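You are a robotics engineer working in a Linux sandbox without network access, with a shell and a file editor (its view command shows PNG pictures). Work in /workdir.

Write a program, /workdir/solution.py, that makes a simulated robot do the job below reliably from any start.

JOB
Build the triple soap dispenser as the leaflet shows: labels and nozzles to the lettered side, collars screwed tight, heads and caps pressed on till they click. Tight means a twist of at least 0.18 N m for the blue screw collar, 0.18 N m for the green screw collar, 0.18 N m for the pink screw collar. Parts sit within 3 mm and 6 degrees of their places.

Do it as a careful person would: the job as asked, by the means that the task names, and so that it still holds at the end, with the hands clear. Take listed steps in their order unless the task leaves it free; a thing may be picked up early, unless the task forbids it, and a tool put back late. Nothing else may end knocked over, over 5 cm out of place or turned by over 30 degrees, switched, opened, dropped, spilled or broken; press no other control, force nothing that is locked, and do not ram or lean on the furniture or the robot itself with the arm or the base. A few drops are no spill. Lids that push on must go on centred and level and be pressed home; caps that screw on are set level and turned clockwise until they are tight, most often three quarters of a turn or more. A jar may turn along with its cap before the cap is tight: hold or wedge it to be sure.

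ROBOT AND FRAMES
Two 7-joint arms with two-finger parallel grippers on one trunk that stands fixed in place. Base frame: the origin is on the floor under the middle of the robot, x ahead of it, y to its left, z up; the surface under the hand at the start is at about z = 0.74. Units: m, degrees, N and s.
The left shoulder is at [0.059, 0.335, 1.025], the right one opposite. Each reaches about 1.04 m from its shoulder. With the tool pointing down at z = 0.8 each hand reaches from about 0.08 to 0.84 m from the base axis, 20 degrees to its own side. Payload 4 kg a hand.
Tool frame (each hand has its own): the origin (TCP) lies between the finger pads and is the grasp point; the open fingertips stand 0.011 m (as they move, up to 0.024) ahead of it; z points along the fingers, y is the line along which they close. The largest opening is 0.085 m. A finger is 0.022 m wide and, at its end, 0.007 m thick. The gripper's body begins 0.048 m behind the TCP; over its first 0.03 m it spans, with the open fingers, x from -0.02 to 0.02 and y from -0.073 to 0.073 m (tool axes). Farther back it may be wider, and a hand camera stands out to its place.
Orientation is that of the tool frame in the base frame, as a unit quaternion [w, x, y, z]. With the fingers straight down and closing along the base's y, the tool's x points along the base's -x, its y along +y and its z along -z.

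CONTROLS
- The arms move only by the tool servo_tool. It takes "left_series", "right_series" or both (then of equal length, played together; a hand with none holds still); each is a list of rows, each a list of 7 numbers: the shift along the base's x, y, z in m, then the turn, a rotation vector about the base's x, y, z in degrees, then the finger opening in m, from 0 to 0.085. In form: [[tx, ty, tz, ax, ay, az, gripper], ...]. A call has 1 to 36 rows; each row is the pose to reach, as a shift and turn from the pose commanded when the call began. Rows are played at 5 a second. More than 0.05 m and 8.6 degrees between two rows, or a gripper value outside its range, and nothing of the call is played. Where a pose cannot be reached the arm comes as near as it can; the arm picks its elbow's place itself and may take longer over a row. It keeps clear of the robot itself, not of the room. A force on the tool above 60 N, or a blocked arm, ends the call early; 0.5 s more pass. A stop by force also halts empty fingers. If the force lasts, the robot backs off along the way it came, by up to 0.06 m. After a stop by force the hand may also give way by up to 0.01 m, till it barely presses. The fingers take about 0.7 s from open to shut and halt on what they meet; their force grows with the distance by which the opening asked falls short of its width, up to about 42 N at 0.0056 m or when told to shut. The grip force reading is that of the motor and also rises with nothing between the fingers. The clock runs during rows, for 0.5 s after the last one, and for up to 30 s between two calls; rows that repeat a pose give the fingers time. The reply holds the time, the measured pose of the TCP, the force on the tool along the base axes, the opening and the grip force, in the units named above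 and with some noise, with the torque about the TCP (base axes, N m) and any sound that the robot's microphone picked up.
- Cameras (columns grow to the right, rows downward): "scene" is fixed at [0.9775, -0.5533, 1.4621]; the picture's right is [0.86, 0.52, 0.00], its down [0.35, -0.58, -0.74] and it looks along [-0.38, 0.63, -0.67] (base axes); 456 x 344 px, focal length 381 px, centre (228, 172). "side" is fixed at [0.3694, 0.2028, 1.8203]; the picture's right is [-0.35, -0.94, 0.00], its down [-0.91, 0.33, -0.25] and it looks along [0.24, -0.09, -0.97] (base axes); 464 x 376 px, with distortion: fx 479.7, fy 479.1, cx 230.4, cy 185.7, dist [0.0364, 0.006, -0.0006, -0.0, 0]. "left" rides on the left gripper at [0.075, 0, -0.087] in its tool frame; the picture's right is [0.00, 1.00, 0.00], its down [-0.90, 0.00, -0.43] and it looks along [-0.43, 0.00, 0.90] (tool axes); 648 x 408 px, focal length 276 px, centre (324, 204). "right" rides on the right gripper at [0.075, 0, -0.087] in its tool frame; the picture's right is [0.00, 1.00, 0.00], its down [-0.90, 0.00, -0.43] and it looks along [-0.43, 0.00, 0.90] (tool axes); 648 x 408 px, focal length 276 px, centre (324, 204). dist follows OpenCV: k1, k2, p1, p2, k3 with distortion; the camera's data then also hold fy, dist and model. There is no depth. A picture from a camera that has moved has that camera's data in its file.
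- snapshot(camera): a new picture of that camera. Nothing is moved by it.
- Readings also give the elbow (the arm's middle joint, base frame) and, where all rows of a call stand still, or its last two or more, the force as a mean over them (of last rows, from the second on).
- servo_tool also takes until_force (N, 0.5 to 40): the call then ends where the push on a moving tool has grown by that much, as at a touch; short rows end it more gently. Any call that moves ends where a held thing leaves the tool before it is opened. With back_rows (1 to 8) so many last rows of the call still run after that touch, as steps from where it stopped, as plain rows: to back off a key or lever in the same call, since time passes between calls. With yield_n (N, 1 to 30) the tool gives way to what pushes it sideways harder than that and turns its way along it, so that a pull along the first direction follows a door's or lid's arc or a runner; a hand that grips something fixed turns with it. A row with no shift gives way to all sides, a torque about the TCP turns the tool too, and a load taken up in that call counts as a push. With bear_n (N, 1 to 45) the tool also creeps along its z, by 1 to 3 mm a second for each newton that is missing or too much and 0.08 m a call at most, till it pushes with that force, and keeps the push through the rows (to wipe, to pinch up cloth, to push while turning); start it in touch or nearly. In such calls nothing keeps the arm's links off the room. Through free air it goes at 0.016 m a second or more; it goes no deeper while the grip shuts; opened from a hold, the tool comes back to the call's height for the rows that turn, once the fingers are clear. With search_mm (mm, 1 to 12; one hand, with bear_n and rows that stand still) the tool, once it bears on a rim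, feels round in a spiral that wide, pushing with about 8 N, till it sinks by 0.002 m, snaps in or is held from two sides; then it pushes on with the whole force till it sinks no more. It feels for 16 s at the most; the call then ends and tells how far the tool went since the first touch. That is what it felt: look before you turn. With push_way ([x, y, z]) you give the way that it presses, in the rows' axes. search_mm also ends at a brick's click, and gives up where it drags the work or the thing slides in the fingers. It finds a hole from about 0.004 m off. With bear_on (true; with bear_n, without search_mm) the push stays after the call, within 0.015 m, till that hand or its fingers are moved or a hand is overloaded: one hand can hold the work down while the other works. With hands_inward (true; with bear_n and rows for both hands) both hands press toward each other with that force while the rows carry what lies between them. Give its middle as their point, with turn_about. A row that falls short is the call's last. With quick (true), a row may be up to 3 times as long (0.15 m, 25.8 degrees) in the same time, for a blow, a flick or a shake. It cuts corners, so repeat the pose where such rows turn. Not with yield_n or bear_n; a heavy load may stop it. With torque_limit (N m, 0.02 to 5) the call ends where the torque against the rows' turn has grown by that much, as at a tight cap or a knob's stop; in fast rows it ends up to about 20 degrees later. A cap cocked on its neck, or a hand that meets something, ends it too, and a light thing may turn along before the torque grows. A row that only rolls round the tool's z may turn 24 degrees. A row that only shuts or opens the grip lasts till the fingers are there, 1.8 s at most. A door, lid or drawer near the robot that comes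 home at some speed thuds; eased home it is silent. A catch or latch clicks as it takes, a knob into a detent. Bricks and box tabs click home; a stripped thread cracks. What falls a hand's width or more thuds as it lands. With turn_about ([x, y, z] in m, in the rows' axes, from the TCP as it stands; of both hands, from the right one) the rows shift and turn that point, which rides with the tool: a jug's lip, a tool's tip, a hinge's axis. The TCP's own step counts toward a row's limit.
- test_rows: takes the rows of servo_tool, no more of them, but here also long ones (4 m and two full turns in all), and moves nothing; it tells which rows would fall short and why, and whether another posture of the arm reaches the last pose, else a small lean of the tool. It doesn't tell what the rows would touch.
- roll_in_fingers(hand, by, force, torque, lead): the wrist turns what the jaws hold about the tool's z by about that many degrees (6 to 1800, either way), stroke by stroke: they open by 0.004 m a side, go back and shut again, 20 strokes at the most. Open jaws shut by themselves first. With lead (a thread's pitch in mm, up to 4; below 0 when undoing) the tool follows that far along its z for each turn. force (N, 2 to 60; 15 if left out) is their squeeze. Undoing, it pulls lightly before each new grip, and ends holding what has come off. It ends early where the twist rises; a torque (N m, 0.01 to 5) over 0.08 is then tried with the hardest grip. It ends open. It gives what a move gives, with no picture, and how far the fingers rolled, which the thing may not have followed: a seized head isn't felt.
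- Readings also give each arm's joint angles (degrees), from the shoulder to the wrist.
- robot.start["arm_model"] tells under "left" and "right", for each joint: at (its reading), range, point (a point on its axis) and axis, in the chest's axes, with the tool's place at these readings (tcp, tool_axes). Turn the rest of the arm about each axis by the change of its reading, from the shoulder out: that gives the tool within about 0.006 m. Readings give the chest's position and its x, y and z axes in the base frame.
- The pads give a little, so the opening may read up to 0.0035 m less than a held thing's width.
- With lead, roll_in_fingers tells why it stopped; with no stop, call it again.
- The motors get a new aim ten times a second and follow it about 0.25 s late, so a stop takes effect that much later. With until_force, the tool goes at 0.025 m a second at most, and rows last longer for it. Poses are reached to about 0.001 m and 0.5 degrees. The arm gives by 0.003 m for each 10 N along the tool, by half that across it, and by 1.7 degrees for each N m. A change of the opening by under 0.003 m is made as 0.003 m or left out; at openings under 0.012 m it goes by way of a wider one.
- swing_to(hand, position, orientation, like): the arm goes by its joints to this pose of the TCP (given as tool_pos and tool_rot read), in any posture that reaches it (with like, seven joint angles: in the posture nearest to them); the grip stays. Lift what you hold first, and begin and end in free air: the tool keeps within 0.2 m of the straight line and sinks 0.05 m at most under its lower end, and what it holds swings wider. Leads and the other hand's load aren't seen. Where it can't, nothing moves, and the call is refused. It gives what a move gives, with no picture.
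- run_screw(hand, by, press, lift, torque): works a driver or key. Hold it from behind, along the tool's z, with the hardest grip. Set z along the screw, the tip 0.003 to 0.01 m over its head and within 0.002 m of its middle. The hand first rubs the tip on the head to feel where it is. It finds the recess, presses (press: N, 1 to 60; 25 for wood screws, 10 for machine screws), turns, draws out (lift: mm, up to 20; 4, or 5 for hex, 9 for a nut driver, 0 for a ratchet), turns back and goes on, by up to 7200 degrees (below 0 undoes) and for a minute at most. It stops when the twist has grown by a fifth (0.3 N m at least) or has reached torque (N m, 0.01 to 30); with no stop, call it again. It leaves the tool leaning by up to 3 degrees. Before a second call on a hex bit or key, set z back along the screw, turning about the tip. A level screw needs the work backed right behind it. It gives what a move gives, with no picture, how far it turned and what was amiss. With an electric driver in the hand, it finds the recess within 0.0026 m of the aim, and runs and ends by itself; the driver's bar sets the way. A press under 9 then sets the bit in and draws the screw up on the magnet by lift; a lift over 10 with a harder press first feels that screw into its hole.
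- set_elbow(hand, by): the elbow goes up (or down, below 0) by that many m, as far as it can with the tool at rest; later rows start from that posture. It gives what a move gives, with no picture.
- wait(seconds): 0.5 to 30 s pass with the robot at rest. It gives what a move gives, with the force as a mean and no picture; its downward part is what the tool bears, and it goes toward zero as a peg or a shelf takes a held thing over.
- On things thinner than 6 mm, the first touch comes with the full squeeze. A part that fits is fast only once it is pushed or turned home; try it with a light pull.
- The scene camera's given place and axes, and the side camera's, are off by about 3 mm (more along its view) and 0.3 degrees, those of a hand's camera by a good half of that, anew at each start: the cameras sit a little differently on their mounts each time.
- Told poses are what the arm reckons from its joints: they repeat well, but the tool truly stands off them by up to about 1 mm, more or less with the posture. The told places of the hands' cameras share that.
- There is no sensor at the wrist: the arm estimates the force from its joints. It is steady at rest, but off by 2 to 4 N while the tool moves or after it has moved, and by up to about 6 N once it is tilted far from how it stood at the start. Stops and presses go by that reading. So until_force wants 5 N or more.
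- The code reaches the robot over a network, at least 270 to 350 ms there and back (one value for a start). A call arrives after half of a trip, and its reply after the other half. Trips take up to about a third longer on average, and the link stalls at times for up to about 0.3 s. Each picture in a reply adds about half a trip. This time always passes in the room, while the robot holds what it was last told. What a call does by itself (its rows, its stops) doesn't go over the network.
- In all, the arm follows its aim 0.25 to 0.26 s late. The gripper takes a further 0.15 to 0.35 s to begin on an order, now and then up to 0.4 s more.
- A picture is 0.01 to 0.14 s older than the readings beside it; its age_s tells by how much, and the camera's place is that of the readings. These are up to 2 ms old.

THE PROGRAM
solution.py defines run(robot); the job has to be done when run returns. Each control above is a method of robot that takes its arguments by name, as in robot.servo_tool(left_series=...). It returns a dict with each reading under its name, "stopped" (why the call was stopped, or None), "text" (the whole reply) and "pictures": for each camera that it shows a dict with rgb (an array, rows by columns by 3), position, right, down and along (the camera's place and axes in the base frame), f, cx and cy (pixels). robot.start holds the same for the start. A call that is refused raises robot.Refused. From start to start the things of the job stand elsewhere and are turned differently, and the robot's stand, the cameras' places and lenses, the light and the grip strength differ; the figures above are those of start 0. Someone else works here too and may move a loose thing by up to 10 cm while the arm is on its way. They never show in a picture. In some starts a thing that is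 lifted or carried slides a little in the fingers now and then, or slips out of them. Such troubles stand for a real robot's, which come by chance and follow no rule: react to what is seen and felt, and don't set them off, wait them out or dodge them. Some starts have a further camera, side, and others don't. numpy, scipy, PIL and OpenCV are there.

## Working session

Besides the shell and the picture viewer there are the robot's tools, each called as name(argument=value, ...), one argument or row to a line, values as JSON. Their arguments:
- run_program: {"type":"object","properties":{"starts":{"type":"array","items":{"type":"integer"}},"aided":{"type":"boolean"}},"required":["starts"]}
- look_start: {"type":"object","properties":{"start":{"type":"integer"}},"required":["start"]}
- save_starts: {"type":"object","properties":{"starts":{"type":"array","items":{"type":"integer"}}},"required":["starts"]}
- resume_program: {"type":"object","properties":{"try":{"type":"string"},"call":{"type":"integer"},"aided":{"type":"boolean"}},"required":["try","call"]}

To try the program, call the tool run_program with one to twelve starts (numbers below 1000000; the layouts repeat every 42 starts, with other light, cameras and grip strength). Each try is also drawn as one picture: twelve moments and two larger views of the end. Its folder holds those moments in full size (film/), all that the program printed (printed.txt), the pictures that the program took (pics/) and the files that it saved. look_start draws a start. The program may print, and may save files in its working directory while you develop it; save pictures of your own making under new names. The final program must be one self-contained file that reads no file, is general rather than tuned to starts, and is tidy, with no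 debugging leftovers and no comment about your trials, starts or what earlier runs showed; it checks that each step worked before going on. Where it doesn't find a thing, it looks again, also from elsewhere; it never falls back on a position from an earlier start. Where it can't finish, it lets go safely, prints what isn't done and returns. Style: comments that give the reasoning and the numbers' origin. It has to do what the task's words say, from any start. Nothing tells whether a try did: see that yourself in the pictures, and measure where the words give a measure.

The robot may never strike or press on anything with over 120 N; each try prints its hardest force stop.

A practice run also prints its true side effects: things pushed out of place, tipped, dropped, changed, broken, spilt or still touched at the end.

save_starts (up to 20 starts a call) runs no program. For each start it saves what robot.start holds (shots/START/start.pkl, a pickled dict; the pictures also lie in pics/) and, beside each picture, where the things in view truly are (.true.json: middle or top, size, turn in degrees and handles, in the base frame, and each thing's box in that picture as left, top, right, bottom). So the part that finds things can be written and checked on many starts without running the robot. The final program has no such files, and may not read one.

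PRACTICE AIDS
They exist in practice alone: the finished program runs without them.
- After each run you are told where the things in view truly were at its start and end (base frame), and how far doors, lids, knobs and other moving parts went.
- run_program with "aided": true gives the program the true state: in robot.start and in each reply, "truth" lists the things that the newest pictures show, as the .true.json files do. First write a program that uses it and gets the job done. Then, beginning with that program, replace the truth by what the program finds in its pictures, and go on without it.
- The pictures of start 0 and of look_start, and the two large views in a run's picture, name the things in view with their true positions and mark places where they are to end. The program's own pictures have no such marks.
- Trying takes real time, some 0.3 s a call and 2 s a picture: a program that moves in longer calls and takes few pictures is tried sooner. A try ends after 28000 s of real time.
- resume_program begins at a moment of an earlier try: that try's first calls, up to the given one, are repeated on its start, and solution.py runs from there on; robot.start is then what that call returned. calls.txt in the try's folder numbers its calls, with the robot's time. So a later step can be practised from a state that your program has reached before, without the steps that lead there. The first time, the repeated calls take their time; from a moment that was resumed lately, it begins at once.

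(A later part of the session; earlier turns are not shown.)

```bash
cd /workdir; cat src/h_plan.py src/d_parts.py
```

```text
# ------------------------------------------------------------------------------------------------
# Choosing grips and routes. A hold is the tool's pose in the frame of the part that it grips.
# Costs are in made-up units, of which a tilt of 20 degrees or a gap of only 10 mm counts as one.
# ------------------------------------------------------------------------------------------------

TILTS = (0, 10, -10, 20, -20, 30, -30, 38, -38, 45, -45)


def table_gaps(tool, opening):
    """How high each of the gripper's boxes is above the table."""
    up = (tool[2, 0], -abs(tool[2, 1]), tool[2, 2])
    return tool[2, 3] - TABLE + (gripper_boxes(opening) * up).min(axis=1).sum(axis=1)


def clearance(tool, opening, cloud):
    """The gripper's least distance from the points, up to 2 cm."""
    boxes = gripper_boxes(opening)
    points = carry(inverse(tool), cloud)
    points[:, 1] = np.abs(points[:, 1])
    x, y, z = points.T
    points = points[(y < 0.1) & (z < 0.045) & (np.abs(x) < np.where(z < -0.055, 0.12, 0.04))]   # the rest is 2 cm off
    gaps = np.maximum(np.maximum(boxes[:, :1] - points, points - boxes[:, 1:]), 0)
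    return math.sqrt((gaps ** 2).sum(axis=2).min(initial=0.02 ** 2))


def nearby(cloud, point):
    """The points that a gripper at this point could come near: within a cone that opens upward."""
    rise = cloud[:, 2] - point[2]
    return cloud[(rise > -0.04) & (np.hypot(*(cloud[:, :2] - point[:2]).T) < 0.19 + 1.3 * rise)]


def tool_on(kind, yaw, tilt, along=0.0, raised=0.0):
    height = kind.low + raised + kind.bite * math.cos(math.radians(tilt)) + 0.011 * abs(math.sin(math.radians(tilt)))
    return tool_pose((along / 1e3, 0, height), yaw, tilt) @ frame((0, 0, kind.bite - fingertips(kind.width)))


def suits(kind, hold):
    """Whether the fingers miss all else of the part: its nozzle, flange or shoulders."""
    return clearance(hold, kind.width + 0.008, kind.cloud) > 0.0015


@functools.lru_cache(maxsize=None)
def standing_holds(kind):
    """The holds from the part's top, with their costs. The yoke is taken 4 mm higher where it lies on the table."""
    holds = [(abs(along) / 40 + raised / 0.004, tool_on(kind, yaw, tilt, along, raised))
             for yaw in kind.facets for along in kind.flats or (0,)
             for tilt in TILTS for raised in ((0, 0.004) if kind.flats else (0,))]
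    return [(cost, hold) for cost, hold in holds if suits(kind, hold)]


def squared(grip, kind):
    """The part's pose in the tool frame once the pads have centred it and laid it along their faces."""
    point, line = carry(grip, (0, 0, kind.span.mean())), grip[:3, 1 if kind.flats else 2]
    along = Rotation.align_vectors([line * ((0, 1, 0) if kind.flats else (1, 0, 1))], [line])[0].as_matrix()
    return frame(point * (1, 0, 1), along) @ frame(-point) @ grip


def turned_down(hold, lean, yaw=0.0):
    """The tool's attitude when it has swung the part about the closing line to this lean."""
    return tool_pose((0, 0, 0), yaw, tool_tilt(hold) - math.copysign(lean, tool_tilt(hold)))


def fallen_holds(part, lean, cramped=False):
    """The holds, with their costs, that swing a fallen part to this lean. The gripper tilts by 45
    degrees toward its camera and 60 away before it meets the table, so a quarter turn is shared
    between taking and setting down. The pads are placed to have much of the part between them,
    yet to leave it little to fall when the fingertips are down on the table. Where it is `cramped`,
    holds with the pads off to either side, or with less of the part between them, are offered too."""
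    kind, holds = part.kind, []
    tips = fingertips(kind.width)
    aside, bite = np.mgrid[-14:15:2, -2:23:2].reshape(2, -1) / 1e3
    shifts = np.column_stack([aside, 0 * aside, bite - tips])
    axis = np.outer(np.arange(*kind.span, 0.001), (0, 0, 1))
    uphill = math.degrees(math.atan2(part.pose[2, 1], part.pose[2, 0]))
    for yaw, tilt in itertools.product(uphill + np.arange(0, 360, 15), np.arange(-180, 180, 7.5)):
        centred = tool_pose((0, 0, kind.span.mean()), yaw, tilt)
        taking, setting = part.pose @ centred, turned_down(centred, lean)
        if abs(taking[2, 1]) > 0.26 or not all(-47 < tool_tilt(tool) < 62 for tool in (taking, setting)):
            continue
        x, _, z = np.moveaxis(carry(inverse(centred), axis) - shifts[:, None], -1, 0)
        contact = ((np.abs(x) < 0.01) & (z < tips - 0.001) & (z > tips - 0.035)).sum(axis=1)       # in mm
        gap = table_gaps(taking, kind.width + 0.012).min() + shifts @ taking[2, :3]
        fall = (carry(setting @ inverse(centred), kind.cloud)[:, 2].min() - TABLE + 0.002
                - table_gaps(setting, kind.width).min() - shifts @ setting[2, :3])
        cost = np.maximum(fall, 0) / 0.003 + np.maximum(13 - contact, 0) / 2 + np.maximum(0.004 - gap, 0) / 0.002 + np.abs(aside) / 0.02
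        cost[(contact < 5) | (gap < 0.002) | (fall > 0.02)] = np.inf
        groups = (np.digitize(aside, (-0.005, 0.005)) + 3 * (contact < 10)) * cramped
        for group in np.unique(groups):
            fitting = (k for k in np.argsort(cost) if groups[k] == group and cost[k] < np.inf and suits(kind, centred @ frame(shifts[k])))
            holds += [(cost[k] + 10 * abs(taking[2, 1]), centred @ frame(shifts[k])) for k in itertools.islice(fitting, 1)]
    return holds


def resting(kind, hold, lean, xy, yaw):
    """The pose of a held part at this lean and spot, lowered till it or the fingertips meet the table."""
    tool = turned_down(hold, lean, yaw)
    pose = tool @ inverse(hold)
    gap = min(carry(pose, kind.cloud)[:, 2].min() - TABLE, table_gaps(tool, kind.width).min() - 0.002)
    return shifted(pose, *(xy - carry(pose, kind.middle)[:2]), -gap)


def pose_cost(arm, tool, opening, cloud, least):
    """What speaks against bringing the tool down there; infinite if it cannot be done."""
    gaps = table_gaps(tool, opening)
    if gaps[0] < 0.001 or not arm.reaches(tool, FULL_REACH):
        return math.inf
    room = gaps[2:].min()
    for height in (0, 0.03, 0.06):
        room = min(room, clearance(arm.above(tool, height), opening, cloud))
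        if room < least:
            return math.inf
    stretch, top = arm.stretch(tool), shifted(tool, z=0.1)
    return (4 * (1 - room / 0.02) ** 2 + ((180 - lean_of(tool)) / 28) ** 2 + (max(0.0, arm.stretch(top) - 0.68) / 0.024) ** 2
            + max(0.0, 0.36 - stretch) / 0.04 + max(0.0, arm.bend(top) - 90) / 10 + max(0.0, 0.22 - arm.berth(tool)) / 0.03
            + 4 * arm.mishaps(tool))


def best_touch(arms, point, cloud, shift=(0, 0, 0)):
    """The cost, the arm and the tool's pose for bearing on a point with the shut fingertips, or with
    their lowest edge, and for moving on from there by `shift`."""
    cloud, options = nearby(cloud, point), []
    for arm, yaw, tilt in itertools.product(arms, range(0, 360, 15), TILTS):
        tool = tool_pose(point, yaw, tilt) @ frame((-0.011 * np.sign(tilt), 0, -fingertips(0)))
        cost = abs(tilt) / 10 + pose_cost(arm, tool, 0.0, cloud, 0.003)
        if cost < math.inf and np.any(shift):
            cost += pose_cost(arm, shifted(tool, *shift), 0.0, cloud, 0.003)
        options.append((cost, arm, tool))
    return min(options, key=lambda option: option[0])


class Plan:
    """One way to carry a part: the arm, its hold, how wide the fingers may open on the way in, and
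    the part's pose at the far end."""

    def __init__(self, cost, part, arm, hold, opening, end=None):
        self.cost, self.part, self.arm, self.hold, self.opening, self.end = cost, part, arm, hold, opening, end


def cheapest(plans):
    return min(filter(None, plans), key=lambda plan: plan.cost, default=None)


def takings(arms, part, holds, cloud):
    """The plans, as yet without an end, to take the part by one of these holds."""
    kind, plans = part.kind, []
    cloud = nearby(cloud, carry(part.pose, (0, 0, kind.low)))
    for arm, (cost, hold) in itertools.product(arms, holds):
        for spare, extra in ((0.024, 0.0), (0.012, 1.0), (0.007, 3.0)):
            extra += pose_cost(arm, part.pose @ hold, kind.width + spare, cloud, 0.003)
            if extra < math.inf:
                plans.append(Plan(cost + extra, part, arm, hold, kind.width + spare))
            if extra < 3:
                break
    return plans


def best_plan(plans, ends_for, cloud, lift, wanted=lambda end: True):
    """The cheapest of these plans together with one of the ends_for(hold) that is wanted, or None.
    The tool must be able to come straight down there from `lift` above."""
    best, clouds = None, {}
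    for plan in sorted(plans, key=lambda plan: plan.cost):
        if best and plan.cost >= best.cost:
            break
        arm, kind, ends = plan.arm, plan.part.kind, []
        for end in ends_for(plan.hold):
            tool = end @ plan.hold
            if not (arm.reaches(tool) and arm.reaches(shifted(tool, z=lift))):
                continue
            spot = tuple(np.round(tool[:3, 3] / 0.02) * 0.02)
            if spot not in clouds:
                clouds[spot] = nearby(cloud, np.array(spot))
            start = plan.part.pose @ plan.hold
            ends.append((plan.cost + pose_cost(arm, tool, kind.width + 0.008, clouds[spot], 0.0015)
                         + abs(arm.roll(start) - arm.roll(tool)) / 300 + 2 * length(tool[:2, 3] - start[:2, 3]), end))
        for cost, end in sorted(ends, key=lambda entry: entry[0]):
            if cost < (best.cost if best else math.inf) and wanted(end):
                best = Plan(cost, plan.part, arm, plan.hold, plan.opening, end)
    return best


class Skyline:
    """How high the hand and its load have to be over each spot: 2 cm above the floor, or above
    whatever stands within 1.5 cm of it."""
    CORNER, CELL, SHAPE = np.array([-0.1, -1.0]), 0.005, (280, 400)

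    def __init__(self, cloud, floor):
        self.heights = np.full(self.SHAPE, floor, np.float32)
        np.maximum.at(self.heights, self.cells(cloud), cloud[:, 2])
        self.heights = cv2.dilate(self.heights, disc(7)) + 0.02

    def cells(self, points):
        return tuple(np.clip(np.int32((points[:, :2] - self.CORNER) / self.CELL), 0, np.subtract(self.SHAPE, 1)).T)

    def lifts(self, arm, tools):
        """How much higher each of these tool poses has to be; below 0 if it could be lower."""
        points = np.concatenate([np.stack(np.meshgrid(*(np.linspace(low, high, math.ceil((high - low) / 0.02) + 1) for low, high in box.T)),
                                          axis=-1).reshape(-1, 3) for box in gripper_boxes(max(arm.width, arm.opening))])
        points = np.concatenate([points, points * (1, -1, 1)] + ([carry(arm.grip, arm.load.kind.cloud)] if arm.load else []))
        return np.array([(self.heights[self.cells(body)] - body[:, 2]).max() for body in (carry(tool, points) for tool in tools)])
# ------------------------------------------------------------------------------------------------
# The parts. Sizes were measured by fitting these shapes to close pictures. A part's frame has its
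# origin under its axis; labels and nozzles face its -y, and blue is at the stand's -x.
# ------------------------------------------------------------------------------------------------

TABLE = 0.74
COLOURS = ("blue", "green", "pink")
POCKETS = (-68, 0, 68)      # mm along the stand, in the order of COLOURS
POSTS = (-114, 114)
SLOTS = (-50, 0, 50)        # mm along the rack that holds the inserts


class Kind:
    """A shape, how to find it and how to hold it; lengths are given in mm.

    It looks the same again after `period` degrees (0: round). Standing `rest` above the table, it
    is sought by its cross-section at the `levels`, which repeats after `outline_period` degrees.
    After a fall it is sought at the `leans`, in `steps` of degrees for its axis and about that.

    The pads close on its `width` within a `span` of heights, or on its flat sides at the places
    `flats` along x. Where it stands, the tool's yaw is one of `facets`, at which the pads lie flat on
    it and do not turn it; the fingertips go as `low` as this, and its axis passes `bite` behind them.
    It may be let go on the table at the leans in `rests`."""

    def __init__(self, shape, period=0, rest=0.0, levels=(), outline_period=None, leans=range(0, 181, 30), steps=(30, 30),
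                 width=0.0, span=(0, 0), flats=(), facets=range(0, 360, 15), low=0.0, bite=0.0, rests=(0, 20, 90, 180)):
        self.shape, self.period, self.rest, self.levels = shape, period, rest / 1e3, levels
        self.outline_period, self.leans, self.steps = outline_period or period, leans, steps
        self.width, self.span, self.flats, self.facets = width / 1e3, np.divide(span, 1e3), flats, facets
        self.low, self.bite, self.rests = low / 1e3, bite / 1e3, rests
        self.cloud = shape.surface()
        self.middle, self.girth = self.cloud.mean(axis=0) * (0, 0, 1), max(s.r + s.half.min() for s in shape.solids)
        self.size = np.linalg.norm(self.cloud - self.middle, axis=1).max()


STAND = Kind(Shape(
    [Prism(3, 0, 29.7, 127, 37, edges="tB", n=60)]
    + [Prism(7, 29.7, 93.5, x=x, edges="Ts", n=12) for x in POSTS]
    + [Prism(4, 93.5, 113, x=x, edges="s", n=12) for x in POSTS],
    [Prism(0, 8, 29.71, 24.7, 24.7, x=x, edges="tb", n=24) for x in POCKETS]),
    period=360, levels=(2, 29), outline_period=180)
BOTTLE = Kind(Shape(
    [Prism(4.5, 0, 84, 19.2, 19.2), Prism(14, 84, 112.5, edges="TS")],
    [Prism(10.7, 60, 112.51, edges="t")], "hue",
    blind=Shape([Prism(3.5, 20, 70, 16, y=-24)])),      # at a slant, its label would be taken for its outline
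    period=360, levels=(3, 83), outline_period=90, leans=(0, 20, 40, 60, 75, 90, 110, 180), steps=(15, 45),
    width=28, span=(85, 112), facets=range(0, 360, 30), low=88, bite=12, rests=(0, 90))
YOKE = Kind(Shape(
    [Prism(6, 0, 8, 121, 18, edges="TB", n=60)],
    [Prism(15.3, -0.01, 8.01, x=x, edges="t", n=20) for x in POCKETS]
    + [Prism(4.8, -0.01, 8.01, x=x, edges="t", n=12) for x in POSTS], "dark"),
    period=180, rest=14, levels=(7,), leans=(0, 12, 25, 45), steps=(15, 6),
    width=48, flats=(0, -68, 68), facets=(0, 180), low=-2, bite=6, rests=(0,))
CAP = Kind(Shape(
    [Prism(10.4, 0, 15.5), Prism(8.6, 15.5, 19, edges="T")],
    [Prism(4.3, -0.01, 13, edges="B", n=12)], "dark"),
    levels=(1, 15), width=20.8, span=(0, 15.5), low=4, bite=7)
INSERT = Kind(Shape(
    [Prism(3, 0, 44, edges="SB", n=20), Prism(7, 44, 52, edges=""), Prism(9.8, 52, 78, edges="S", n=20),
     Prism(13.4, 78, 80, edges="tB", n=24), Prism(6.9, 80, 102, edges="ts", n=16), Prism(3.7, 102, 120, edges="ts", n=12)]),
    leans=(0, 20, 40, 55, 70, 82, 95, 110), steps=(8, 0), width=13.6, span=(80, 102), low=83, bite=9, rests=(82, 55))
COLLAR = Kind(Shape(
    [Prism(17.3, 0, 17.5)],
    [Prism(7.5, 15, 17.51, edges="tB", n=20), Prism(14.7, -0.01, 15.01, edges="B", n=20)], "hue"),
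    levels=(1, 17), width=34.6, span=(0, 17.5), low=5, bite=6)
HEAD = Kind(Shape(
    [Prism(11.9, 0, 16.6), Prism(10.7, 16.6, 20, edges="T"), Prism(0.5, 13, 17.5, 3.4, 13.5, y=-22, edges="TB", n=24)],
    [Prism(5.3, -0.01, 12, edges="B", n=12)], "hue"),
    period=360, levels=(15,), width=23.8, span=(0, 16.6), facets=np.arange(11.25, 360, 22.5), low=4, bite=7)
RACK = Kind(Shape(
    [Prism(0.5, 82, 90, 84.5, 24.5, edges="tb", n=40), Prism(0.5, 0, 7, 84.5, 34.5, edges="TB", n=40)]
    + [Prism(0.5, 7, 82, 4, 24.5, x=x, edges="") for x in (-80, 80)], look="hue"), period=180, levels=(5, 89))
LABEL = Kind(Shape([Prism(1, 5, 25, 30, 0.5, y=-40)]))     # on the stand, before each pocket
TRESTLE = Kind(Shape([Prism(0.5, 0, 14, 5, 36, x=x, edges="") for x in (-34, 34)]), period=180)


class Part:
    def __init__(self, name, kind, pose=None, colour=None):
        self.name, self.kind, self.pose, self.colour = name, kind, pose, colour
        self.last_seen = None       # x and y, while it has no pose
        self.front_known = False    # for labelled parts: whether the pose tells which side has the label
        self.racked = kind is INSERT

    def lose(self, where):
        self.pose, self.last_seen, self.front_known = None, where[:2], False

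    def at(self, pose):
        return Part(self.name, self.kind, pose, self.colour)

    @property
    def middle(self):
        return carry(self.pose, self.kind.middle)

    @property
    def stands(self):
        return lean_of(self.pose) < 0.1

    @property
    def cloud(self):
        return carry(self.pose, self.kind.cloud)


def fingertips(opening):
    """How far ahead of the TCP the tips stand: the fingers swing forward as they close."""
    return float(np.interp(opening, (0.02, 0.045, 0.06, 0.072, 0.085), (0.024, 0.022, 0.019, 0.016, 0.011)))


def gripper_boxes(opening):
    """One half (y > 0) of the gripper as boxes, by low and high corner in the tool frame. Sizes are
    from its description and from pictures that one hand took of the other."""
    w, tip = opening * 500, fingertips(opening) * 1e3
    return np.array([
        [(-11, w, tip - 6), (11, w + 7, tip)],                          # fingertip
        [(-11, w, tip - 44), (11, w + 14, tip - 6)],                    # pad
        [(-18, w, -100), (18, w + 32, tip - 43)],                       # linkage
        [(-18, w, -100), (18, (w + 32 + 70) / 2, -35)],
        [(-20, 0, -100), (20, max(70, w + 32), -48)],                   # palm
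        [(-56, 0, -125), (100, 45, -78)],                               # camera and its bracket
        [(-56, 0, -380), (80, 55, -125)]]) / 1e3                        # wrist
```

```bash
cd /workdir; cat src/i_bench.py
```

```text
# ------------------------------------------------------------------------------------------------
# What is on the table, and the looking that keeps this up to date
# ------------------------------------------------------------------------------------------------

CEILING = 1.02      # for the TCP: the wrist stands 0.38 m higher, and a shelf hangs at 1.41
# x, y toward the arm's own side, roll and tilt of views that together cover the table and, being
# turned different ways, tell how the camera sits on its mount.
SURVEY = ((0.62, 0.42, 40, 12), (0.62, 0.14, 40, 12), (0.42, 0.07, 80, 0), (0.52, 0.14, 115, 0),
          (0.52, 0.42, 80, 0), (0.42, 0.42, 170, 10), (0.42, 0.14, 205, 10))


class Bench:
    def __init__(self, robot):
        readings = dict(robot.start)
        self.arms = [Arm(robot, side, readings) for side in ("left", "right")]
        self.room = None
        self.stand = Part("stand", STAND, colour="slate")
        self.rack = Part("rack", RACK, colour="wood")
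        self.trestle = Part("yoke rest", TRESTLE, colour="wood")
        self.fitted = [self.stand]
        self.loose = ([Part(colour + " bottle", BOTTLE, colour=colour) for colour in COLOURS] + [Part("yoke", YOKE, colour="slate")]
                      + [Part(f"{colour} {name}", kind, colour=colour)
                         for name, kind in (("collar", COLLAR), ("head", HEAD)) for colour in COLOURS]
                      + [Part("cap", CAP, colour="black") for _ in POSTS] + [Part("insert", INSERT, colour="white") for _ in SLOTS])

    def standing(self, but=None):
        """The parts that are in no hand and whose place is known."""
        return [part for part in self.fitted + self.loose + [self.rack, self.trestle]
                if part.pose is not None and part is not but and all(part is not arm.load for arm in self.arms)]

    def missing(self):
        """The parts whose place is not known, the tall ones first: they hide the others."""
        parts = [part for part in [self.rack, self.stand] + self.loose if part.pose is None and not part.racked]
        return sorted(parts, key=lambda part: part.kind is not BOTTLE)

    def cloud(self, but=None):
        return np.concatenate([part.cloud for part in self.standing(but)] + [self.room.cloud])

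    def top(self):
        """The height of the tallest part, also of one that may have been moved unseen."""
        return max([part.cloud[:, 2].max() for part in self.standing()] + [TABLE + BOTTLE.shape.height])

    def lose(self, part, where=None):
        racked = [other for other in self.loose if other.racked] + [self.rack]
        for other in racked if part in racked else [part]:
            other.lose(other.middle if where is None else where)

    # -- moving about ----------------------------------------------------------------------------

    def call_on(self, arm):
        """Only one arm works at a time; the other waits at its side."""
        for other in self.arms:
            if other is not arm:
                other.park()
        if not arm.load:
            arm.untwist()

    def travel(self, arm, goal, low=False):
        """To the goal, or as far above it as things demand; nearer the robot where the leaflet or the
        caddy is in the way. A load is carried `low` while all places are known, so that it comes to
        less harm if it falls."""
        self.call_on(arm)
        low = low and not self.missing()
        skyline, routes = Skyline(self.cloud(), TABLE if low else self.top()), []
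        for back in (0, 0.06, 0.12, 0.18):
            by_way_of = [arm.within_reach(shifted(pose, x=-back)) for pose in (arm.pose, goal) if back]
            poses = [arm.pose] + arm.path(by_way_of + [goal], 0.03)
            heights = np.array([pose[2, 3] for pose in poses]) + np.maximum(skyline.lifts(arm, poses), -1.0 if low else 0.0)
            routes.append((np.maximum(heights - CEILING, 0).sum() + back / 50, poses, heights))
            if heights.max() <= CEILING:
                break
        _, poses, heights = min(routes, key=lambda route: route[0])
        heights[[0, -1]] = np.maximum(heights[[0, -1]], (arm.pose[2, 3], goal[2, 3]))
        # The arm cuts corners, so it climbs a row early, and by 3 cm a row at most.
        apart = np.abs(np.subtract.outer(*[np.arange(len(poses))] * 2))
        heights = np.minimum((heights - 0.03 * np.maximum(apart - 1, 0)).max(axis=1), CEILING)
        log("travel", len(poses), np.round(heights[[0, len(poses) // 2, -1]], 3), "back" * (len(routes) > 1))
        arm.rise(heights[0])
        arm.move(*[arm.within_reach(shifted(pose, z=height - pose[2, 3])) for pose, height in zip(poses[1:], heights[1:])], step=0.048)

    def withdraw(self, arm):
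        arm.rise(min(CEILING, self.top() + 0.055))

    def look_at(self, points, normal=None, unlike=()):
        """Takes a picture from where the points show best, if they can be seen at all, and from another
        side than the views in `unlike`. A patch of wall has a `normal`. A loaded hand only shifts."""
        parts, middle, options = self.standing(), points.mean(axis=0), []
        cloud, loaded = self.cloud(), [arm for arm in self.arms if arm.load]
        for arm in loaded or self.arms:
            if arm.load:
                tools = [shifted(arm.pose, x, y) for x, y in itertools.product(np.linspace(-0.08, 0.08, 5), repeat=2)]
            else:
                tools = [arm.facing((*(middle[:2] + shift), z), roll, tilt) for shift in itertools.product(np.linspace(-0.16, 0.16, 5), repeat=2)
                         for z, tilt in ((0.9, 0), (0.9, 25), (1.0, 0)) for roll in range(45, 280, 45)]
            for tool, lift in zip(tools, Skyline(cloud, self.top()).lifts(arm, tools)):
                tool = shifted(tool, z=max(lift, 0.0))
                if arm.reaches(tool) and tool[2, 3] <= CEILING and (arm.load or arm.berth(tool) > 0.22) and not arm.mishaps(tool):
                    view = arm.view.from_tool(tool)
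                    worth = view.detail(points, parts) * (1 if normal is None else sharpness(view, points, normal))
                    for other in unlike:        # in full from 45 degrees apart
                        ways = [(one.pose[:3, 3] - middle) / length(one.pose[:3, 3] - middle) for one in (view, other)]
                        worth *= min(1.0, (1 - ways[0] @ ways[1]) / 0.3)
                    effort = length(tool[:3, 3] - arm.pose[:3, 3]) + abs(arm.roll(tool) - arm.roll(arm.pose)) / 400
                    options.append((worth / (1 + effort + 10 * self.room.hides(middle, view.pose[:3, 3])), arm, tool))
        worth, arm, tool = max(options, key=lambda option: option[0], default=(0, None, None))
        if worth <= 0:
            return []
        self.travel(arm, tool)
        return [arm.look()]

    def look_round(self, point, radius):
        """Three pictures of what is at this point, from different sides."""
        points, views = np.array([point + r * heading(angle) for angle in range(0, 360, 45) for r in (radius / 3, radius)]), []
        for _ in range(3):
            views += self.look_at(points, unlike=views)
        return views

    # -- finding ---------------------------------------------------------------------------------

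    def survey(self):
        """Finds the room and the parts, and calibrates the cameras on them."""
        views = []
        for arm in reversed(self.arms):
            arm.untwist()
        for arm in self.arms:
            self.call_on(arm)
            for x, y, roll, tilt in SURVEY:
                arm.move(arm.facing((x, arm.sign * y, CEILING), roll, tilt))
                views.append(arm.look())
        self.room = Room(views)
        found = [part for part in self.missing() if self.spot(part, views, self.room.area)]
        for arm in self.arms:
            calibrate(arm, [view for view in views if view.arm is arm], found)
        for part in found + [part for part in self.standing() if part.racked]:
            clearest = max(views, key=lambda view: view.detail(part.cloud[::5], self.standing(part)))
            self.refit(part, [clearest])
            if part.kind in (STAND, BOTTLE):
                part.front_known = read_front(part, views, self.standing())
        return True

    def spot(self, part, views, area):
        """Looks for a part standing upright in these views, and places what goes with it."""
        if not locate(part, views, self.standing(part), self.room, area):
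            return False
        if part.kind is YOKE:
            self.trestle.pose = shifted(part.pose, z=-YOKE.rest)
        if part is self.rack:
            slots = [Part("slot", INSERT, part.pose @ frame((x / 1e3, 0, 0.012)), "white") for x in SLOTS]
            slots.sort(key=lambda slot: -Fit([slot], views, [part], on_table(0.002, 0), 0.003).support)
            for insert, slot in zip([other for other in self.loose if other.racked], slots):
                insert.pose = slot.pose
        return True

    def examine(self, part, view, refuted):
        """Goes to look closely at what may be the part in this view; tells whether it was."""
        for _ in range(2):
            contrast, point = sighting(part, [view], self.standing(), self.room, self.room.area, refuted)
            log("sighting", part.name, round(contrast, 2), point)
            if contrast < 0.15:
                break
            refuted.append(point)
            views = self.look_round(point, part.kind.size + 0.015)
            nearer = sighting(part, views, self.standing(), self.room, (*(point[:2] - 0.07), *(point[:2] + 0.07)))
            if nearer[0] > 0.15 and recognise(part, views, self.standing(), nearer[1]):
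                log("FOUND", part.name, np.round(part.middle, 3), round(lean_of(part.pose)))
                if part.kind is YOKE and part.stands and abs(part.pose[2, 3] - TABLE - YOKE.rest) < 0.003:
                    self.trestle.pose = shifted(part.pose, z=-YOKE.rest)
                return True
        return False

    def find(self, part):
        """Looks for a part from new places: first round where it was, then all over the table."""
        areas, refuted = [self.room.area], []
        if part.last_seen is not None:
            areas[:0] = [(*(part.last_seen - margin), *(part.last_seen + margin)) for margin in (0.07, 0.22)]
        for area in areas:
            xy = Ground(area, 0.02).xy.reshape(-1, 2)
            unseen = np.column_stack([xy, np.full(len(xy), TABLE + 0.01)])[(self.room.free(xy) > 0) & (xy[:, 0] < 0.93)]
            views = []
            while len(unseen) and len(views) < 14:
                crowd = np.linalg.norm(unseen[:, None, :2] - unseen[::5, :2], axis=2) < 0.17
                patch = crowd[:, crowd.sum(axis=0).argmax()]
                new = self.look_at(unseen[patch])
                views += new
                if new and (self.examine(part, new[0], refuted) if part.kind.width else self.spot(part, views, self.room.area)):
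                    return
                shown = new[0].shows(unseen, self.standing(), margin=25) if new else patch
                unseen = unseen[~(shown if shown.any() else patch)]
        raise Stuck(f"the {part.name} is nowhere to be seen")

    def find_front(self, part):
        """Looks at one side after the other until it is clear which has the label."""
        views, first = [], part.pose
        for yaw in range(0, 360, part.kind.outline_period):
            if not part.front_known:
                side = first @ upright(0, 0, 0, yaw)
                views += self.look_at(np.concatenate([p for p, _ in label_patches(part, side)]), -side[:3, 1])
                self.insist_on(part, views[-1:], 0.005)
                part.front_known = read_front(part, views, self.standing())
        if not part.front_known:
            raise Setback(f"the label of the {part.name} cannot be made out")

    def find_build(self):
        """Seeks the stand, with all that is in it, within 13 cm and 30 degrees of where it was."""
        pivot, views = self.stand.pose[:3, 3], []
        for _ in range(3):
            views += self.look_at(np.concatenate([part.cloud[::20] for part in self.fitted]), unlike=views)
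        shifts, yaws = np.mgrid[-0.13:0.131:0.0065, -0.13:0.131:0.0065, :1].reshape(3, -1).T, np.arange(-30, 31, 3.0)
        border = carry(self.stand.pose, np.insert(Prism(16, 0, 0, 127, 37).ring, 2, 0, axis=1))
        scores = np.zeros((len(yaws), len(shifts)))
        for view, (points, colour) in itertools.product(views, [(part.cloud[::9], part.colour) for part in self.fitted] + [(border, "bare")]):
            image = 0.3 + (view.likeness(colour) - 0.3) * view.open_pixels([])
            points = points[view.shows(points, self.fitted)] - pivot
            for row, yaw in zip(scores, yaws if len(points) else ()):
                row += view.sample(image, view.project(pivot + points @ turn((0, 0, -yaw)) + shifts[:, None])[0]).sum(axis=1)
        before = [part.pose for part in self.fitted]
        for best in np.argsort(-scores, axis=None)[:30:5]:
            move = nudge(np.array([*shifts[best % len(shifts)], 0, 0, yaws[best // len(shifts)]]), pivot)
            for part, pose in zip(self.fitted, before):
                part.pose = move @ pose
            if self.fit_build(views, 0.008) > 0.5:
                return
        raise Stuck("the stand is nowhere to be seen")

    # -- measuring -------------------------------------------------------------------------------

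    def refit(self, part, views, reach=0.005):
        """Sets a part onto its edges; tells whether it is there, as far as the views show."""
        trial, yaw = part.at(part.pose), 6 if part.kind.period or not part.stands else 0
        fit = Fit([trial], views, self.standing(part), on_table(reach, yaw), reach, frame(part.middle)) if views else None
        if not fit or fit.count < 20:
            return True
        log("refit", part.name, np.round(fit.moved[[0, 1, 5]] * (1e3, 1e3, 1), 1), round(fit.support, 2), fit.count)
        if fit.support > 0.35:
            part.pose = trial.pose
        return fit.support > 0.35

    def insist_on(self, part, views, reach):
        if not self.refit(part, views, reach):
            self.lose(part)
            raise Setback(f"the {part.name} is not where it was")

    def take_stock(self, view):
        """Gives up the places of parts that this view shows to have gone. A part that is there fills
        0.2 of its outline with its colour at the least, and a big one 0.45."""
        for part in self.loose + [self.rack]:
            if part in self.standing() and part.kind is not INSERT:
                points = part.cloud[::5]
                shown = view.shows(points, self.standing(), but=part)
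                if shown.mean() > 0.6 and view.sample(view.likeness(part.colour), view.project(points[shown])[0][None]).mean() < (
                        0.3 if part.kind.size > 0.05 else 0.12):
                    log("GONE", part.name)
                    self.lose(part)

    def fit_build(self, views, reach):
        """Fits all that is built so far as one body; gives the share of its edges that were found."""
        trials = [part.at(part.pose) for part in self.fitted]
        others = trials + [part for part in self.standing() if part not in self.fitted]
        fit = Fit(trials, views, others, on_table(max(reach, 0.003), 1.5), reach)
        log("build", np.round(fit.moved[[0, 1, 5]] * (1e3, 1e3, 1), 1), round(fit.support, 2), fit.count, np.round(fit.doubt[[0, 1, 5]] * (1e3, 1e3, 1), 2))
        if fit.support > 0.35:
            for part, trial in zip(self.fitted, trials):
                part.pose = trial.pose
        return fit.support if fit.count >= 20 else 1.0

    def measure_build(self, views, reach):
        if self.fit_build(views, reach) <= 0.35:
            self.find_build()
            raise Setback("the stand was not where it had been")

    def measure_load(self, arm, view):
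        """Sees how the upright load sits in the fingers: a big one may have slid down, which one view
        tells from 3 mm on, and the facets of a neck or head turn it as the pads close. The place of
        a round part is known better from how it was taken than it can be seen here."""
        part, kind, fits = arm.load, arm.load.kind, []
        if not arm.holds(kind):
            raise Setback(f"the {part.name} has slipped in the fingers")
        if not kind.period:
            return
        seat = arm.pose @ arm.seat
        for slide in (0, 0.005, 0.01, 0.015) if kind.size > 0.05 else (0,):
            view.held = [part.at(shifted(seat, z=-slide))]
            freedom = (0.0004, 0.0003, 0.002 if slide else 0.0002, 0.3, 0.3, 0.5 if kind.flats else 4)
            fit = Fit(view.held, [view], self.standing(), freedom, 0.003, upright(*carry(view.held[0].pose, (0, 0, kind.low)), tool_yaw(arm.pose)))
            slid = seat[2, 3] - view.held[0].pose[2, 3]
            if not slide or slid > 0.003:
                fits.append((fit.support - (0.1 if slide else 0), slid, view.held, fit))
        _, slid, view.held, fit = max(fits, key=lambda entry: entry[0])
        log("in hand", round(arm.width * 1e3, 1), round(slid * 1e3, 1), np.round(fit.moved * (1e3, 1e3, 1e3, 1, 1, 1), 1), round(fit.support, 2), fit.count)
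        if fit.support < 0.3:
            view.held = [part.at(seat)]
        elif kind is HEAD:
            view.held = [part.at(seat @ upright(0, 0, 0, fit.moved[5]))]
        elif slid > 0.003:
            arm.seat = inverse(arm.pose) @ shifted(seat, z=-slid)
        arm.grip = inverse(arm.pose) @ view.held[0].pose
```

```bash
cd /workdir; ls runs | tail -12; grep -n "insert" runs/028_start117/log.txt | head -40; cat dev/trace.py dev/dragtest.py dev/droptest.py
```

```text
027_start120
027_start121
027_start122
027_start123
028_start114
028_start116
028_start117
028_start119
028_start120
028_start121
028_start122
028_start123
47:    75 refit insert [ 0.  -0.4 -0. ] 0.79 80
48:    75 refit insert [ 0.1 -0.3 -0. ] 0.77 81
49:    75 refit insert [ 0.1 -0.4  0. ] 0.79 80
444:  1093 TAKE insert right cost 4.8 tilt -10 -10 lean 0 0 roll 209 211
447:  1101 refit insert [-0.1  0.3 -0. ] 0.79 68
448:  1101 refit insert [-0.3  0.4  0. ] 0.74 65
449:  1101 refit insert [-0.4  0.1  0. ] 0.75 62
451:  1107 refit insert [0.1 0.1 0. ] 0.74 64
463:  1137 refit insert [-0.1  0.1 -0. ] 0.74 70
464:  1137 FITTED insert [-0.1  0.1] -0.0 False
465:  1137 TAKE insert right cost 4.8 tilt -10 -10 lean 0 0 roll 180 178
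468:  1144 refit insert [-0.2  0.1  0. ] 0.89 68
469:  1144 refit insert [-0.1  0.3  0. ] 0.79 71
471:  1149 refit insert [ 0.1 -0.1  0. ] 0.75 64
473:  1167 TESTDROP insert
477:  1178 sighting insert 0.45 [ 0.569 -0.058  0.75 ]
484:  1195 insert [(0.86, 0.79, 261, 0.25, 82), (0.85, 0.79, 260, 0.26, 82), (0.85, 0.79, 260, 0.25, 82), (0.54, 0.73, 266, 0.14, 78)]
485:  1195 FOUND insert [ 0.566 -0.059  0.752] 82
486:  1195 DRAG insert left 0 [ 0.566 -0.059  0.752] [0.   0.06 0.  ]
491:  1236 sighting insert 0.48 [ 0.573 -0.066  0.75 ]
498:  1258 insert [(0.9, 0.83, 282, 0.29, 82), (0.9, 0.82, 283, 0.29, 82), (0.89, 0.82, 282, 0.29, 82), (0.88, 0.81, 283, 0.29, 82)]
499:  1258 FOUND insert [ 0.569 -0.063  0.753] 82
500:  1258 TAKE insert right cost 5.5 tilt -20 -20 lean 0 0 roll 166 159
503:  1266 refit insert [ 0.1 -0.  -0. ] 0.77 80
505:  1272 refit insert [-0.  -0.2  0. ] 0.73 73
517:  1303 refit insert [ 0.4  0.4 -0. ] 0.7 78
518:  1303 FITTED insert [0.4 0.4] -0.0 False
519:  1303 TAKE insert left cost 7.9 tilt 37 -45 lean 82 0 roll 90 130
522:  1315 refit insert [-0.2 -0.1  0. ] 0.77 79
525:  1324 refit insert [ 0.1  0.1 -0.2] 0.73 83
535:  1357 refit insert [-0.1  0.4  0. ] 0.54 81
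536:  1357 FITTED insert [-0.1  0.4] -0.0 False
import pickle, sys, time, traceback
_T={'log':open('log.txt','w'),'n':0,'job':None,'pics':open('views.pkl','wb')}
def log(*a):
    j=_T['job']; t=j.bench.arms[0].readings.get('time_s',0) if j else 0
    _T['log'].write(f"{t:6.0f} "+' '.join(map(str,a))+'\n'); _T['log'].flush()
_print=print
def print(*a):
    log('PRINT',*a)
    if 'Not done' in a[0]: _print(*a)
_init=Job.__init__
def _newinit(self,robot):
    _init(self,robot); _T['job']=self
Job.__init__=_newinit
def _look(self):
    self.call('wait',seconds=0.5); r=self.robot.snapshot(camera=self.side); p=r['pictures'][self.side]
    self.view=View(p,self); b=_T['job'].bench
    f=sys._getframe(1); tag=f.f_code.co_name
    d={k:v for k,v in p.items() if k!='rgb'}
    d.update(png=cv2.imencode('.png',np.asarray(p['rgb']))[1].tobytes(),tool=self.pose,side=self.side,width=self.width,tag=tag,n=_T['n'],mount=self.mount.copy(),truth=r.get('truth'),
             load=(self.load.name,self.load.colour,self.grip.copy()) if self.load else None,
             parts=[(q.name,q.colour,q.pose.copy(),q in b.fitted) for q in b.standing()])
    pickle.dump(d,_T['pics']); _T['pics'].flush()
    extra=''
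    if self.load and r.get('truth'):
        K=self.load.kind; key={BOTTLE:'bottle',YOKE:'yoke p',CAP:'lock',INSERT:'insert',COLLAR:'collar',HEAD:'head'}[K]
        c=carry(self.pose@self.grip,(0,-0.012*(K is HEAD),K.shape.height/2))
        ts=[t for t in r['truth'] if key in t['name']]
        if ts:
            t=min(ts,key=lambda t:length(c-t['centre']))
            extra=f"true-held {np.round((t['centre']-c)@self.pose[:3,:3]*1e3,1)} tilt {t['tilt']} yaw {wrap(t['yaw']-yaw_of(self.pose@self.grip),K.period) if K.period else 0:.0f}"
    if tag=='take' and r.get('truth'):
        q=f.f_locals['part']; c=carry(q.pose,(0,-0.012*(q.kind is HEAD),q.kind.shape.height/2))
        t=min(r['truth'],key=lambda t:length(c-t['centre']))
        if not q.stands or t['tilt']>1: extra=f"true-lying {np.round((t['centre']-c)*1e3,1)} tilt {t['tilt']} / {lean_of(q.pose):.0f}"
    log('#',_T['n'],self.side,tag,extra); _T['n']+=1
    return self.view
Arm.look=_look
_call=Arm.call
def _newcall(self,control,**a):
    r=_call(self,control,**a)
    odd=[l[:150] for l in r['text'].split('\n') if l and not l.startswith(('left_','right_','chest','time','left joints','right joints','stops so far'))]
    if odd and not('until_force' in a and len(odd)==1 and 'heard' not in odd[0] and 'changed by as much' in odd[0]): log('  reply',control,[k for k in a if 'series' not in k],odd)
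    j=r.get(self.side+'_joint angles'); e=r.get(self.side+'_elbow')
    if j and (j[1]<-5 or e[1]>.58): log('  posture',self.side,j,e)
    return r
Arm.call=_newcall
_run=run
def run(robot):
    t0=time.process_time()
    try: _run(robot)
    except Exception as e: log(traceback.format_exc()); _print('CRASH',repr(e))
    log('END cpu',round(time.process_time()-t0))
    _print('t',_T['job'].bench.arms[0].readings['time_s'],'fitted',len(_T['job'].bench.fitted)-1)
_choose=Job.choose; _G=set()
def _newchoose(self,step):
    if step.kind in _D and step.kind not in _G:
        _G.add(step.kind); P=self.parts_for(step); P.sort(key=lambda p:p is not _D.get('last'))
        if not P[0].racked:
            self.drag(P[0]); raise Setback('dragged (test)')
    return _choose(self,step)
Job.choose=_newchoose
_take=Job.take; _D={}
def _newtake(self,plan):
    _take(self,plan); b,arm,part=self.bench,plan.arm,plan.part
    rng=_D.setdefault('rng',np.random.default_rng(int(b.stand.pose[0,3]*1e6)))
    if part.kind in _D or part.kind not in DROPS or (part.kind not in(YOKE,) and rng.random()<0.4): return
    away=self.aside(self.as_held(arm),0)
    if not away: return
    _D[part.kind]=1; _D['last']=part
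    goal=away.end@away.hold
    b.travel(arm,shifted(goal,z=0.09 if part.kind is not INSERT else 0.04),low=True)
    if part.kind is not YOKE:
        for _ in range(20):
            t=rng.choice([-1,1])*rng.uniform(25,50)+tool_tilt(arm.pose); g=tool_pose(arm.pose[:3,3],tool_yaw(arm.pose),t)
            if abs(t)<50 and arm.reaches(g): arm.move(g,within=.01); break
    arm.set_fingers(part.kind.width+0.02); arm.call('wait',seconds=1); arm.set_fingers(0)
    log('TESTDROP',part.name)
    raise Setback('the held thing left the tool (test)')
Job.take=_newtake
DROPS=(BOTTLE,YOKE,CAP,INSERT,COLLAR,HEAD)
```

```bash
cd /workdir; cat src/e_vision.py
```

```text
# ------------------------------------------------------------------------------------------------
# Seeing: pictures, and fitting shapes to their edges
# ------------------------------------------------------------------------------------------------

# Weights on r, g, b that answer to one colour and not to grey, so shadows leave no edge in them.
HUE = {"blue": (-1.0, 0.0, 1.0), "green": (-0.5, 1.0, -0.5), "pink": (1.0, -1.0, 0.0),
       "wood": (1.0, 0.0, -1.0), "white": (-0.7, 0.0, 1.3)}


def ramp(value, low, high):
    return np.clip((value - low) / (high - low), 0, 1)


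class View:
    """A picture, scaled so that the table reads (1, 1, 1) whatever the light and the camera."""

    def __init__(self, picture, arm):
        self.lens = np.array([[picture["f"], 0, picture["cx"] - 0.5], [0, picture["f"], picture["cy"] - 0.5], [0, 0, 1]])
        self.arm, self.tool, self.maps = arm, arm.pose, {}
        self.held = [arm.load.at(arm.pose @ arm.grip)] if arm.load else []
        half = gripper_boxes(arm.width)[:5]
        self.boxes = np.concatenate([half, np.sort(half * (1, -1, 1), axis=1)])
        rgb = np.asarray(picture["rgb"], np.float32)
        self.size = rgb.shape[1::-1]
        pixels = rgb[:int(0.6 * len(rgb)):4, ::4].reshape(-1, 3)
        grey = pixels[(np.ptp(pixels, axis=1) < 0.2 * pixels.max(axis=1)) & (pixels.min(axis=1) > 85)]
        self.rgb = rgb / np.float32(np.median(grey, axis=0) if len(grey) > 200 else 150.0)

    @property
    def pose(self):
        return self.tool @ self.arm.mount

    def from_tool(self, tool):
        """The same camera with the tool elsewhere, to foresee what it would show from there."""
        view, move = copy.copy(self), tool @ inverse(self.tool)
        view.tool, view.held = tool, [part.at(move @ part.pose) for part in self.held]
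        return view

    def project(self, points):
        """Pixels and depths."""
        local = carry(inverse(self.pose), points)
        return (local @ self.lens[:2].T) / np.maximum(local[..., 2:], 0.004), local[..., 2]

    def sample(self, image, pixels):
        pixels = np.float32(pixels)
        return cv2.remap(image, pixels[..., 0], pixels[..., 1], cv2.INTER_LINEAR, borderMode=cv2.BORDER_REPLICATE)

    def likeness(self, colour):
        """For each pixel, from 0 to 1, how much it looks like this colour."""
        if colour not in self.maps:
            r, g, b = cv2.split(cv2.GaussianBlur(self.rgb, (0, 0), 0.7))
            total = r + g + b + 0.25            # the constant keeps the grain of black things colourless
            self.maps[colour] = np.float32({
                "blue": lambda: ramp((b - r) / total, 0.07, 0.13) * ramp(b, 0.15, 0.3),
                "green": lambda: ramp((g - np.maximum(r, b)) / total, 0.035, 0.075),
                "pink": lambda: ramp((r - g) / total, 0.07, 0.13) * ramp((b - g) / total, -0.02, 0.0),
                "wood": lambda: ramp((r - b) / total, 0.06, 0.12) * ramp((g - b) / total, 0.02, 0.05) * (r > g),
                "slate": lambda: np.interp(cv2.blur((b - r) / total, (3, 3)), (-0.004, 0.018, 0.05, 0.08), (0, 1, 1, 0)),
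                "black": lambda: ramp(-np.maximum(np.maximum(r, g), b), -0.75, -0.42),
                "white": lambda: ramp(np.minimum(r, b) / self.shade(g), 1.06, 1.2),
                "bare": lambda: ramp(g, 0.55, 0.7) * ramp(-np.ptp([r, g, b], axis=0) / total, -0.05, -0.03),
            }[colour]())
        return self.maps[colour]

    def shade(self, light):
        """How bright the table is round each pixel; white parts are only a fifth brighter."""
        return cv2.medianBlur(np.uint8(128 * np.where(self.likeness("bare") > 0.5, np.minimum(light, 1.9), 1.0)), 71) / 128

    def open_pixels(self, parts):
        """1 where neither the gripper nor one of these parts is in the picture."""
        mask = np.ones(self.size[::-1], np.uint8)
        solids = [carry(self.tool, list(itertools.product(*box.T))) for box in self.boxes]
        solids += [carry(part.pose, s.corners) for part in parts + self.held for s in part.kind.shape.solids]
        for corners in solids:
            pixels, depth = self.project(corners)
            if depth.min() > 0.005:
                cv2.fillConvexPoly(mask, cv2.convexHull(np.int32(np.round(pixels))), 0)
        return np.float32(cv2.erode(mask, np.ones((3, 3), np.uint8), borderValue=0))

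    def shows(self, points, parts, but=None, margin=4):
        """Which points are in the picture and hidden neither by the gripper nor by a part."""
        pixels, depth = self.project(points)
        shown = (depth > 0.02) & ((pixels > margin) & (pixels < np.subtract(self.size, margin + 1))).all(axis=1)
        eye = self.pose[:3, 3]
        if shown.any():
            start = carry(inverse(self.tool), eye)
            way = carry(inverse(self.tool), points) - start
            cuts = (self.boxes[:, :, None] - start) / np.where(np.abs(way) < 1e-9, 1e-9, way)
            enter, leave = cuts.min(axis=1).max(axis=2), cuts.max(axis=1).min(axis=2)
            shown &= ~((enter < leave) & (enter < 1) & (leave > 0)).any(axis=0)
        way = points - eye
        way /= np.linalg.norm(way, axis=1, keepdims=True)
        for part in parts + self.held:
            shape = part.kind.shape
            middle = carry(part.pose, (0, 0, shape.height / 2)) - eye
            test = shown & (middle @ middle - (way @ middle) ** 2 < shape.radius ** 2 + shape.height ** 2 / 4)
            if test.any() and part is not but:
                back = inverse(part.pose)
                shown[test] = ~shape.blocks(carry(back, points[test]), carry(back, eye))
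        return shown

    def detail(self, points, parts, but=None):
        """How well the points show, as the mean of the pixels to a millimetre at each."""
        distance = np.linalg.norm(points - self.pose[:3, 3], axis=1)
        return float((self.shows(points, parts, but, margin=10) * 0.001 * self.lens[0, 0] / distance).mean())


class Edges:
    """A part's edges in one view: their points, how each one's pixel moves across the edge with the
    point (`pull`), how far off the picture's edge lies (`off`, in pixels) and how clear it is.
    They are sought `reach` m to either side, and 2 pixels at least."""

    def __init__(self, part, view, reach, others):
        shape, eye = part.kind.shape, view.pose[:3, 3]
        points, across, hole, outline, seen = shape.edges(carry(inverse(part.pose), eye))
        points, across = carry(part.pose, points), across @ part.pose[:3, :3].T
        for side in (0.0015, -0.0015):          # an edge next to a cover would be taken for the cover's
            if seen.any():
                seen[seen] = view.shows(points[seen] + side * across[seen], others, but=part)
        self.view, self.points = view, points[seen]
        self.pull, self.off, self.weight, self.reach = np.zeros((0, 3)), np.zeros(0), np.zeros(0), np.zeros(0)
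        if not seen.any():
            return
        pixels, depth = view.project(self.points)
        normal = across[seen] @ view.pose[:3, :2]
        scale = np.linalg.norm(normal, axis=1, keepdims=True)
        normal /= scale
        self.pull = across[seen] * view.lens[0, 0] / (depth[:, None] * scale)

        reach = max(2, round(reach * view.lens[0, 0] / np.median(depth)))
        steps = np.arange(-reach - 3, reach + 3.01, 0.5)
        line = pixels[:, None] + steps[:, None] * normal[:, None]
        profile = sum(view.sample(view.rgb, line + k * (normal[:, ::-1] * (1, -1))[:, None]) for k in (-1, 0, 1)) / 3
        slope = gaussian_filter1d(profile, 1.6, axis=1, order=1) * 2
        answer = np.sqrt((slope ** 2).mean(axis=2))
        if shape.look == "hue":
            answer[outline[seen]] = -(slope @ HUE[part.colour])[outline[seen]]
            answer[hole[seen]] = np.maximum(slope.mean(axis=2), slope @ HUE[part.colour])[hole[seen]]
        elif shape.look == "dark":
            answer[outline[seen]] = slope.mean(axis=2)[outline[seen]]
        peak = (answer >= np.roll(answer, 1, axis=1)) & (answer >= np.roll(answer, -1, axis=1)) & (np.abs(steps) <= reach)
        best = np.where(peak, answer * np.exp(-0.8 * (steps / reach) ** 2), -1).argmax(axis=1).clip(1, len(steps) - 2)
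        rows = np.arange(len(best))
        before, top, after = (answer[rows, best + k] for k in (-1, 0, 1))
        self.off = steps[best] + 0.25 * np.clip((before - after) / np.minimum(before - 2 * top + after, -1e-9), -2, 2)
        self.reach = np.full(len(rows), reach)
        self.weight = ramp(top, 0.012, 0.05) * peak[rows, best]        # grain alone gives slopes of about 0.01

    def slopes(self, about):
        """How `off` shrinks with a shift (m) and a turn (degrees) about this point."""
        return np.hstack([self.pull, np.radians(np.cross(self.points - about, self.pull))])


EDGE_NOISE = 0.6    # pixels; about twice the scatter, since neighbouring points err alike


def solve(edges, slopes, moved, freedom):
    """The step that best explains the edges, ignoring strays, given that the unknowns have already
    `moved` from where they were believed to within `freedom`; the doubt left in each; and the share
    of the edge points that then lie within a pixel of a clear edge."""
    off, weight, reach = (np.concatenate([getattr(e, name) for e in edges]) for name in ("off", "weight", "reach"))
    prior = 1 / np.maximum(freedom, 1e-7) ** 2
    step = np.zeros(len(prior))
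    for narrowing in np.geomspace(1, 4, 6):
        weights = weight / (1 + ((off - slopes @ step) * narrowing / reach) ** 2) ** 2 / EDGE_NOISE ** 2
        normal = slopes.T @ (slopes * weights[:, None]) + np.diag(prior)
        step = np.linalg.solve(normal, slopes.T @ (weights * off) - prior * moved)
    support = (np.sqrt(weight) * (np.abs(off - slopes @ step) < 1.0)).sum() / max(len(off), 1)
    return step, np.sqrt(np.diag(np.linalg.inv(normal))), float(support)


def nudge(step, about):
    return frame(about + step[:3], turn(step[3:])) @ frame(-about)


def narrowing_from(reach):
    return [reach / 2 ** k for k in range(5) if reach / 2 ** k > 0.0012] + [0.0, 0.0]


class Fit:
    """Moves the parts as one body onto their edges in the views. `freedom` gives the doubt in x, y, z
    and in the turns about them, along the axes of `pivot` and about its origin."""

    def __init__(self, parts, views, others, freedom, reach, pivot=None):
        pivot = frame(parts[0].pose[:3, 3]) if pivot is None else pivot
        axes = np.kron(np.eye(2), pivot[:3, :3])
        self.moved = np.zeros(6)
        for within in narrowing_from(reach):
            edges = [Edges(part, view, within, others) for part in parts for view in views]
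            slopes = np.concatenate([e.slopes(pivot[:3, 3]) for e in edges]) @ axes
            step, self.doubt, self.support = solve(edges, slopes, self.moved, np.array(freedom, float))
            for part in parts:
                part.pose = nudge(axes @ step, pivot[:3, 3]) @ part.pose
            pivot = shifted(pivot, *(axes @ step)[:3])
            self.moved += step
        self.count = len(slopes)


def on_table(xy, yaw, z=0.0):
    return (xy, xy, z, 0, 0, yaw)


def calibrate(arm, views, parts):
    """Finds how the camera sits on its mount: the same parts must show in the same places in views
    taken with the tool turned different ways. The parts' places are solved along with it."""
    parts = [part.at(part.pose) for part in parts]
    freedom = np.array([0.002] * 3 + [0.25] * 3 + [0.003, 0.003, 2.0] * len(parts))
    moved = np.zeros(len(freedom))
    for within in narrowing_from(0.006):
        edges, slopes = [], []
        for (k, part), view in itertools.product(enumerate(parts), views):
            edges.append(Edges(part, view, within, parts))
            slopes.append(np.zeros((len(edges[-1].off), len(freedom))))
            slopes[-1][:, :6] = -edges[-1].slopes(view.pose[:3, 3]) @ np.kron(np.eye(2), view.pose[:3, :3])
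            slopes[-1][:, 6 + 3 * k:9 + 3 * k] = edges[-1].slopes(part.pose[:3, 3])[:, [0, 1, 5]]
        step = solve(edges, np.concatenate(slopes), moved, freedom)[0]
        moved += step
        arm.mount = arm.mount @ nudge(step[:6], np.zeros(3))
        for part, (x, y, yaw) in zip(parts, step[6:].reshape(-1, 3)):
            part.pose = nudge(np.array([x, y, 0, 0, 0, yaw]), part.pose[:3, 3]) @ part.pose
```

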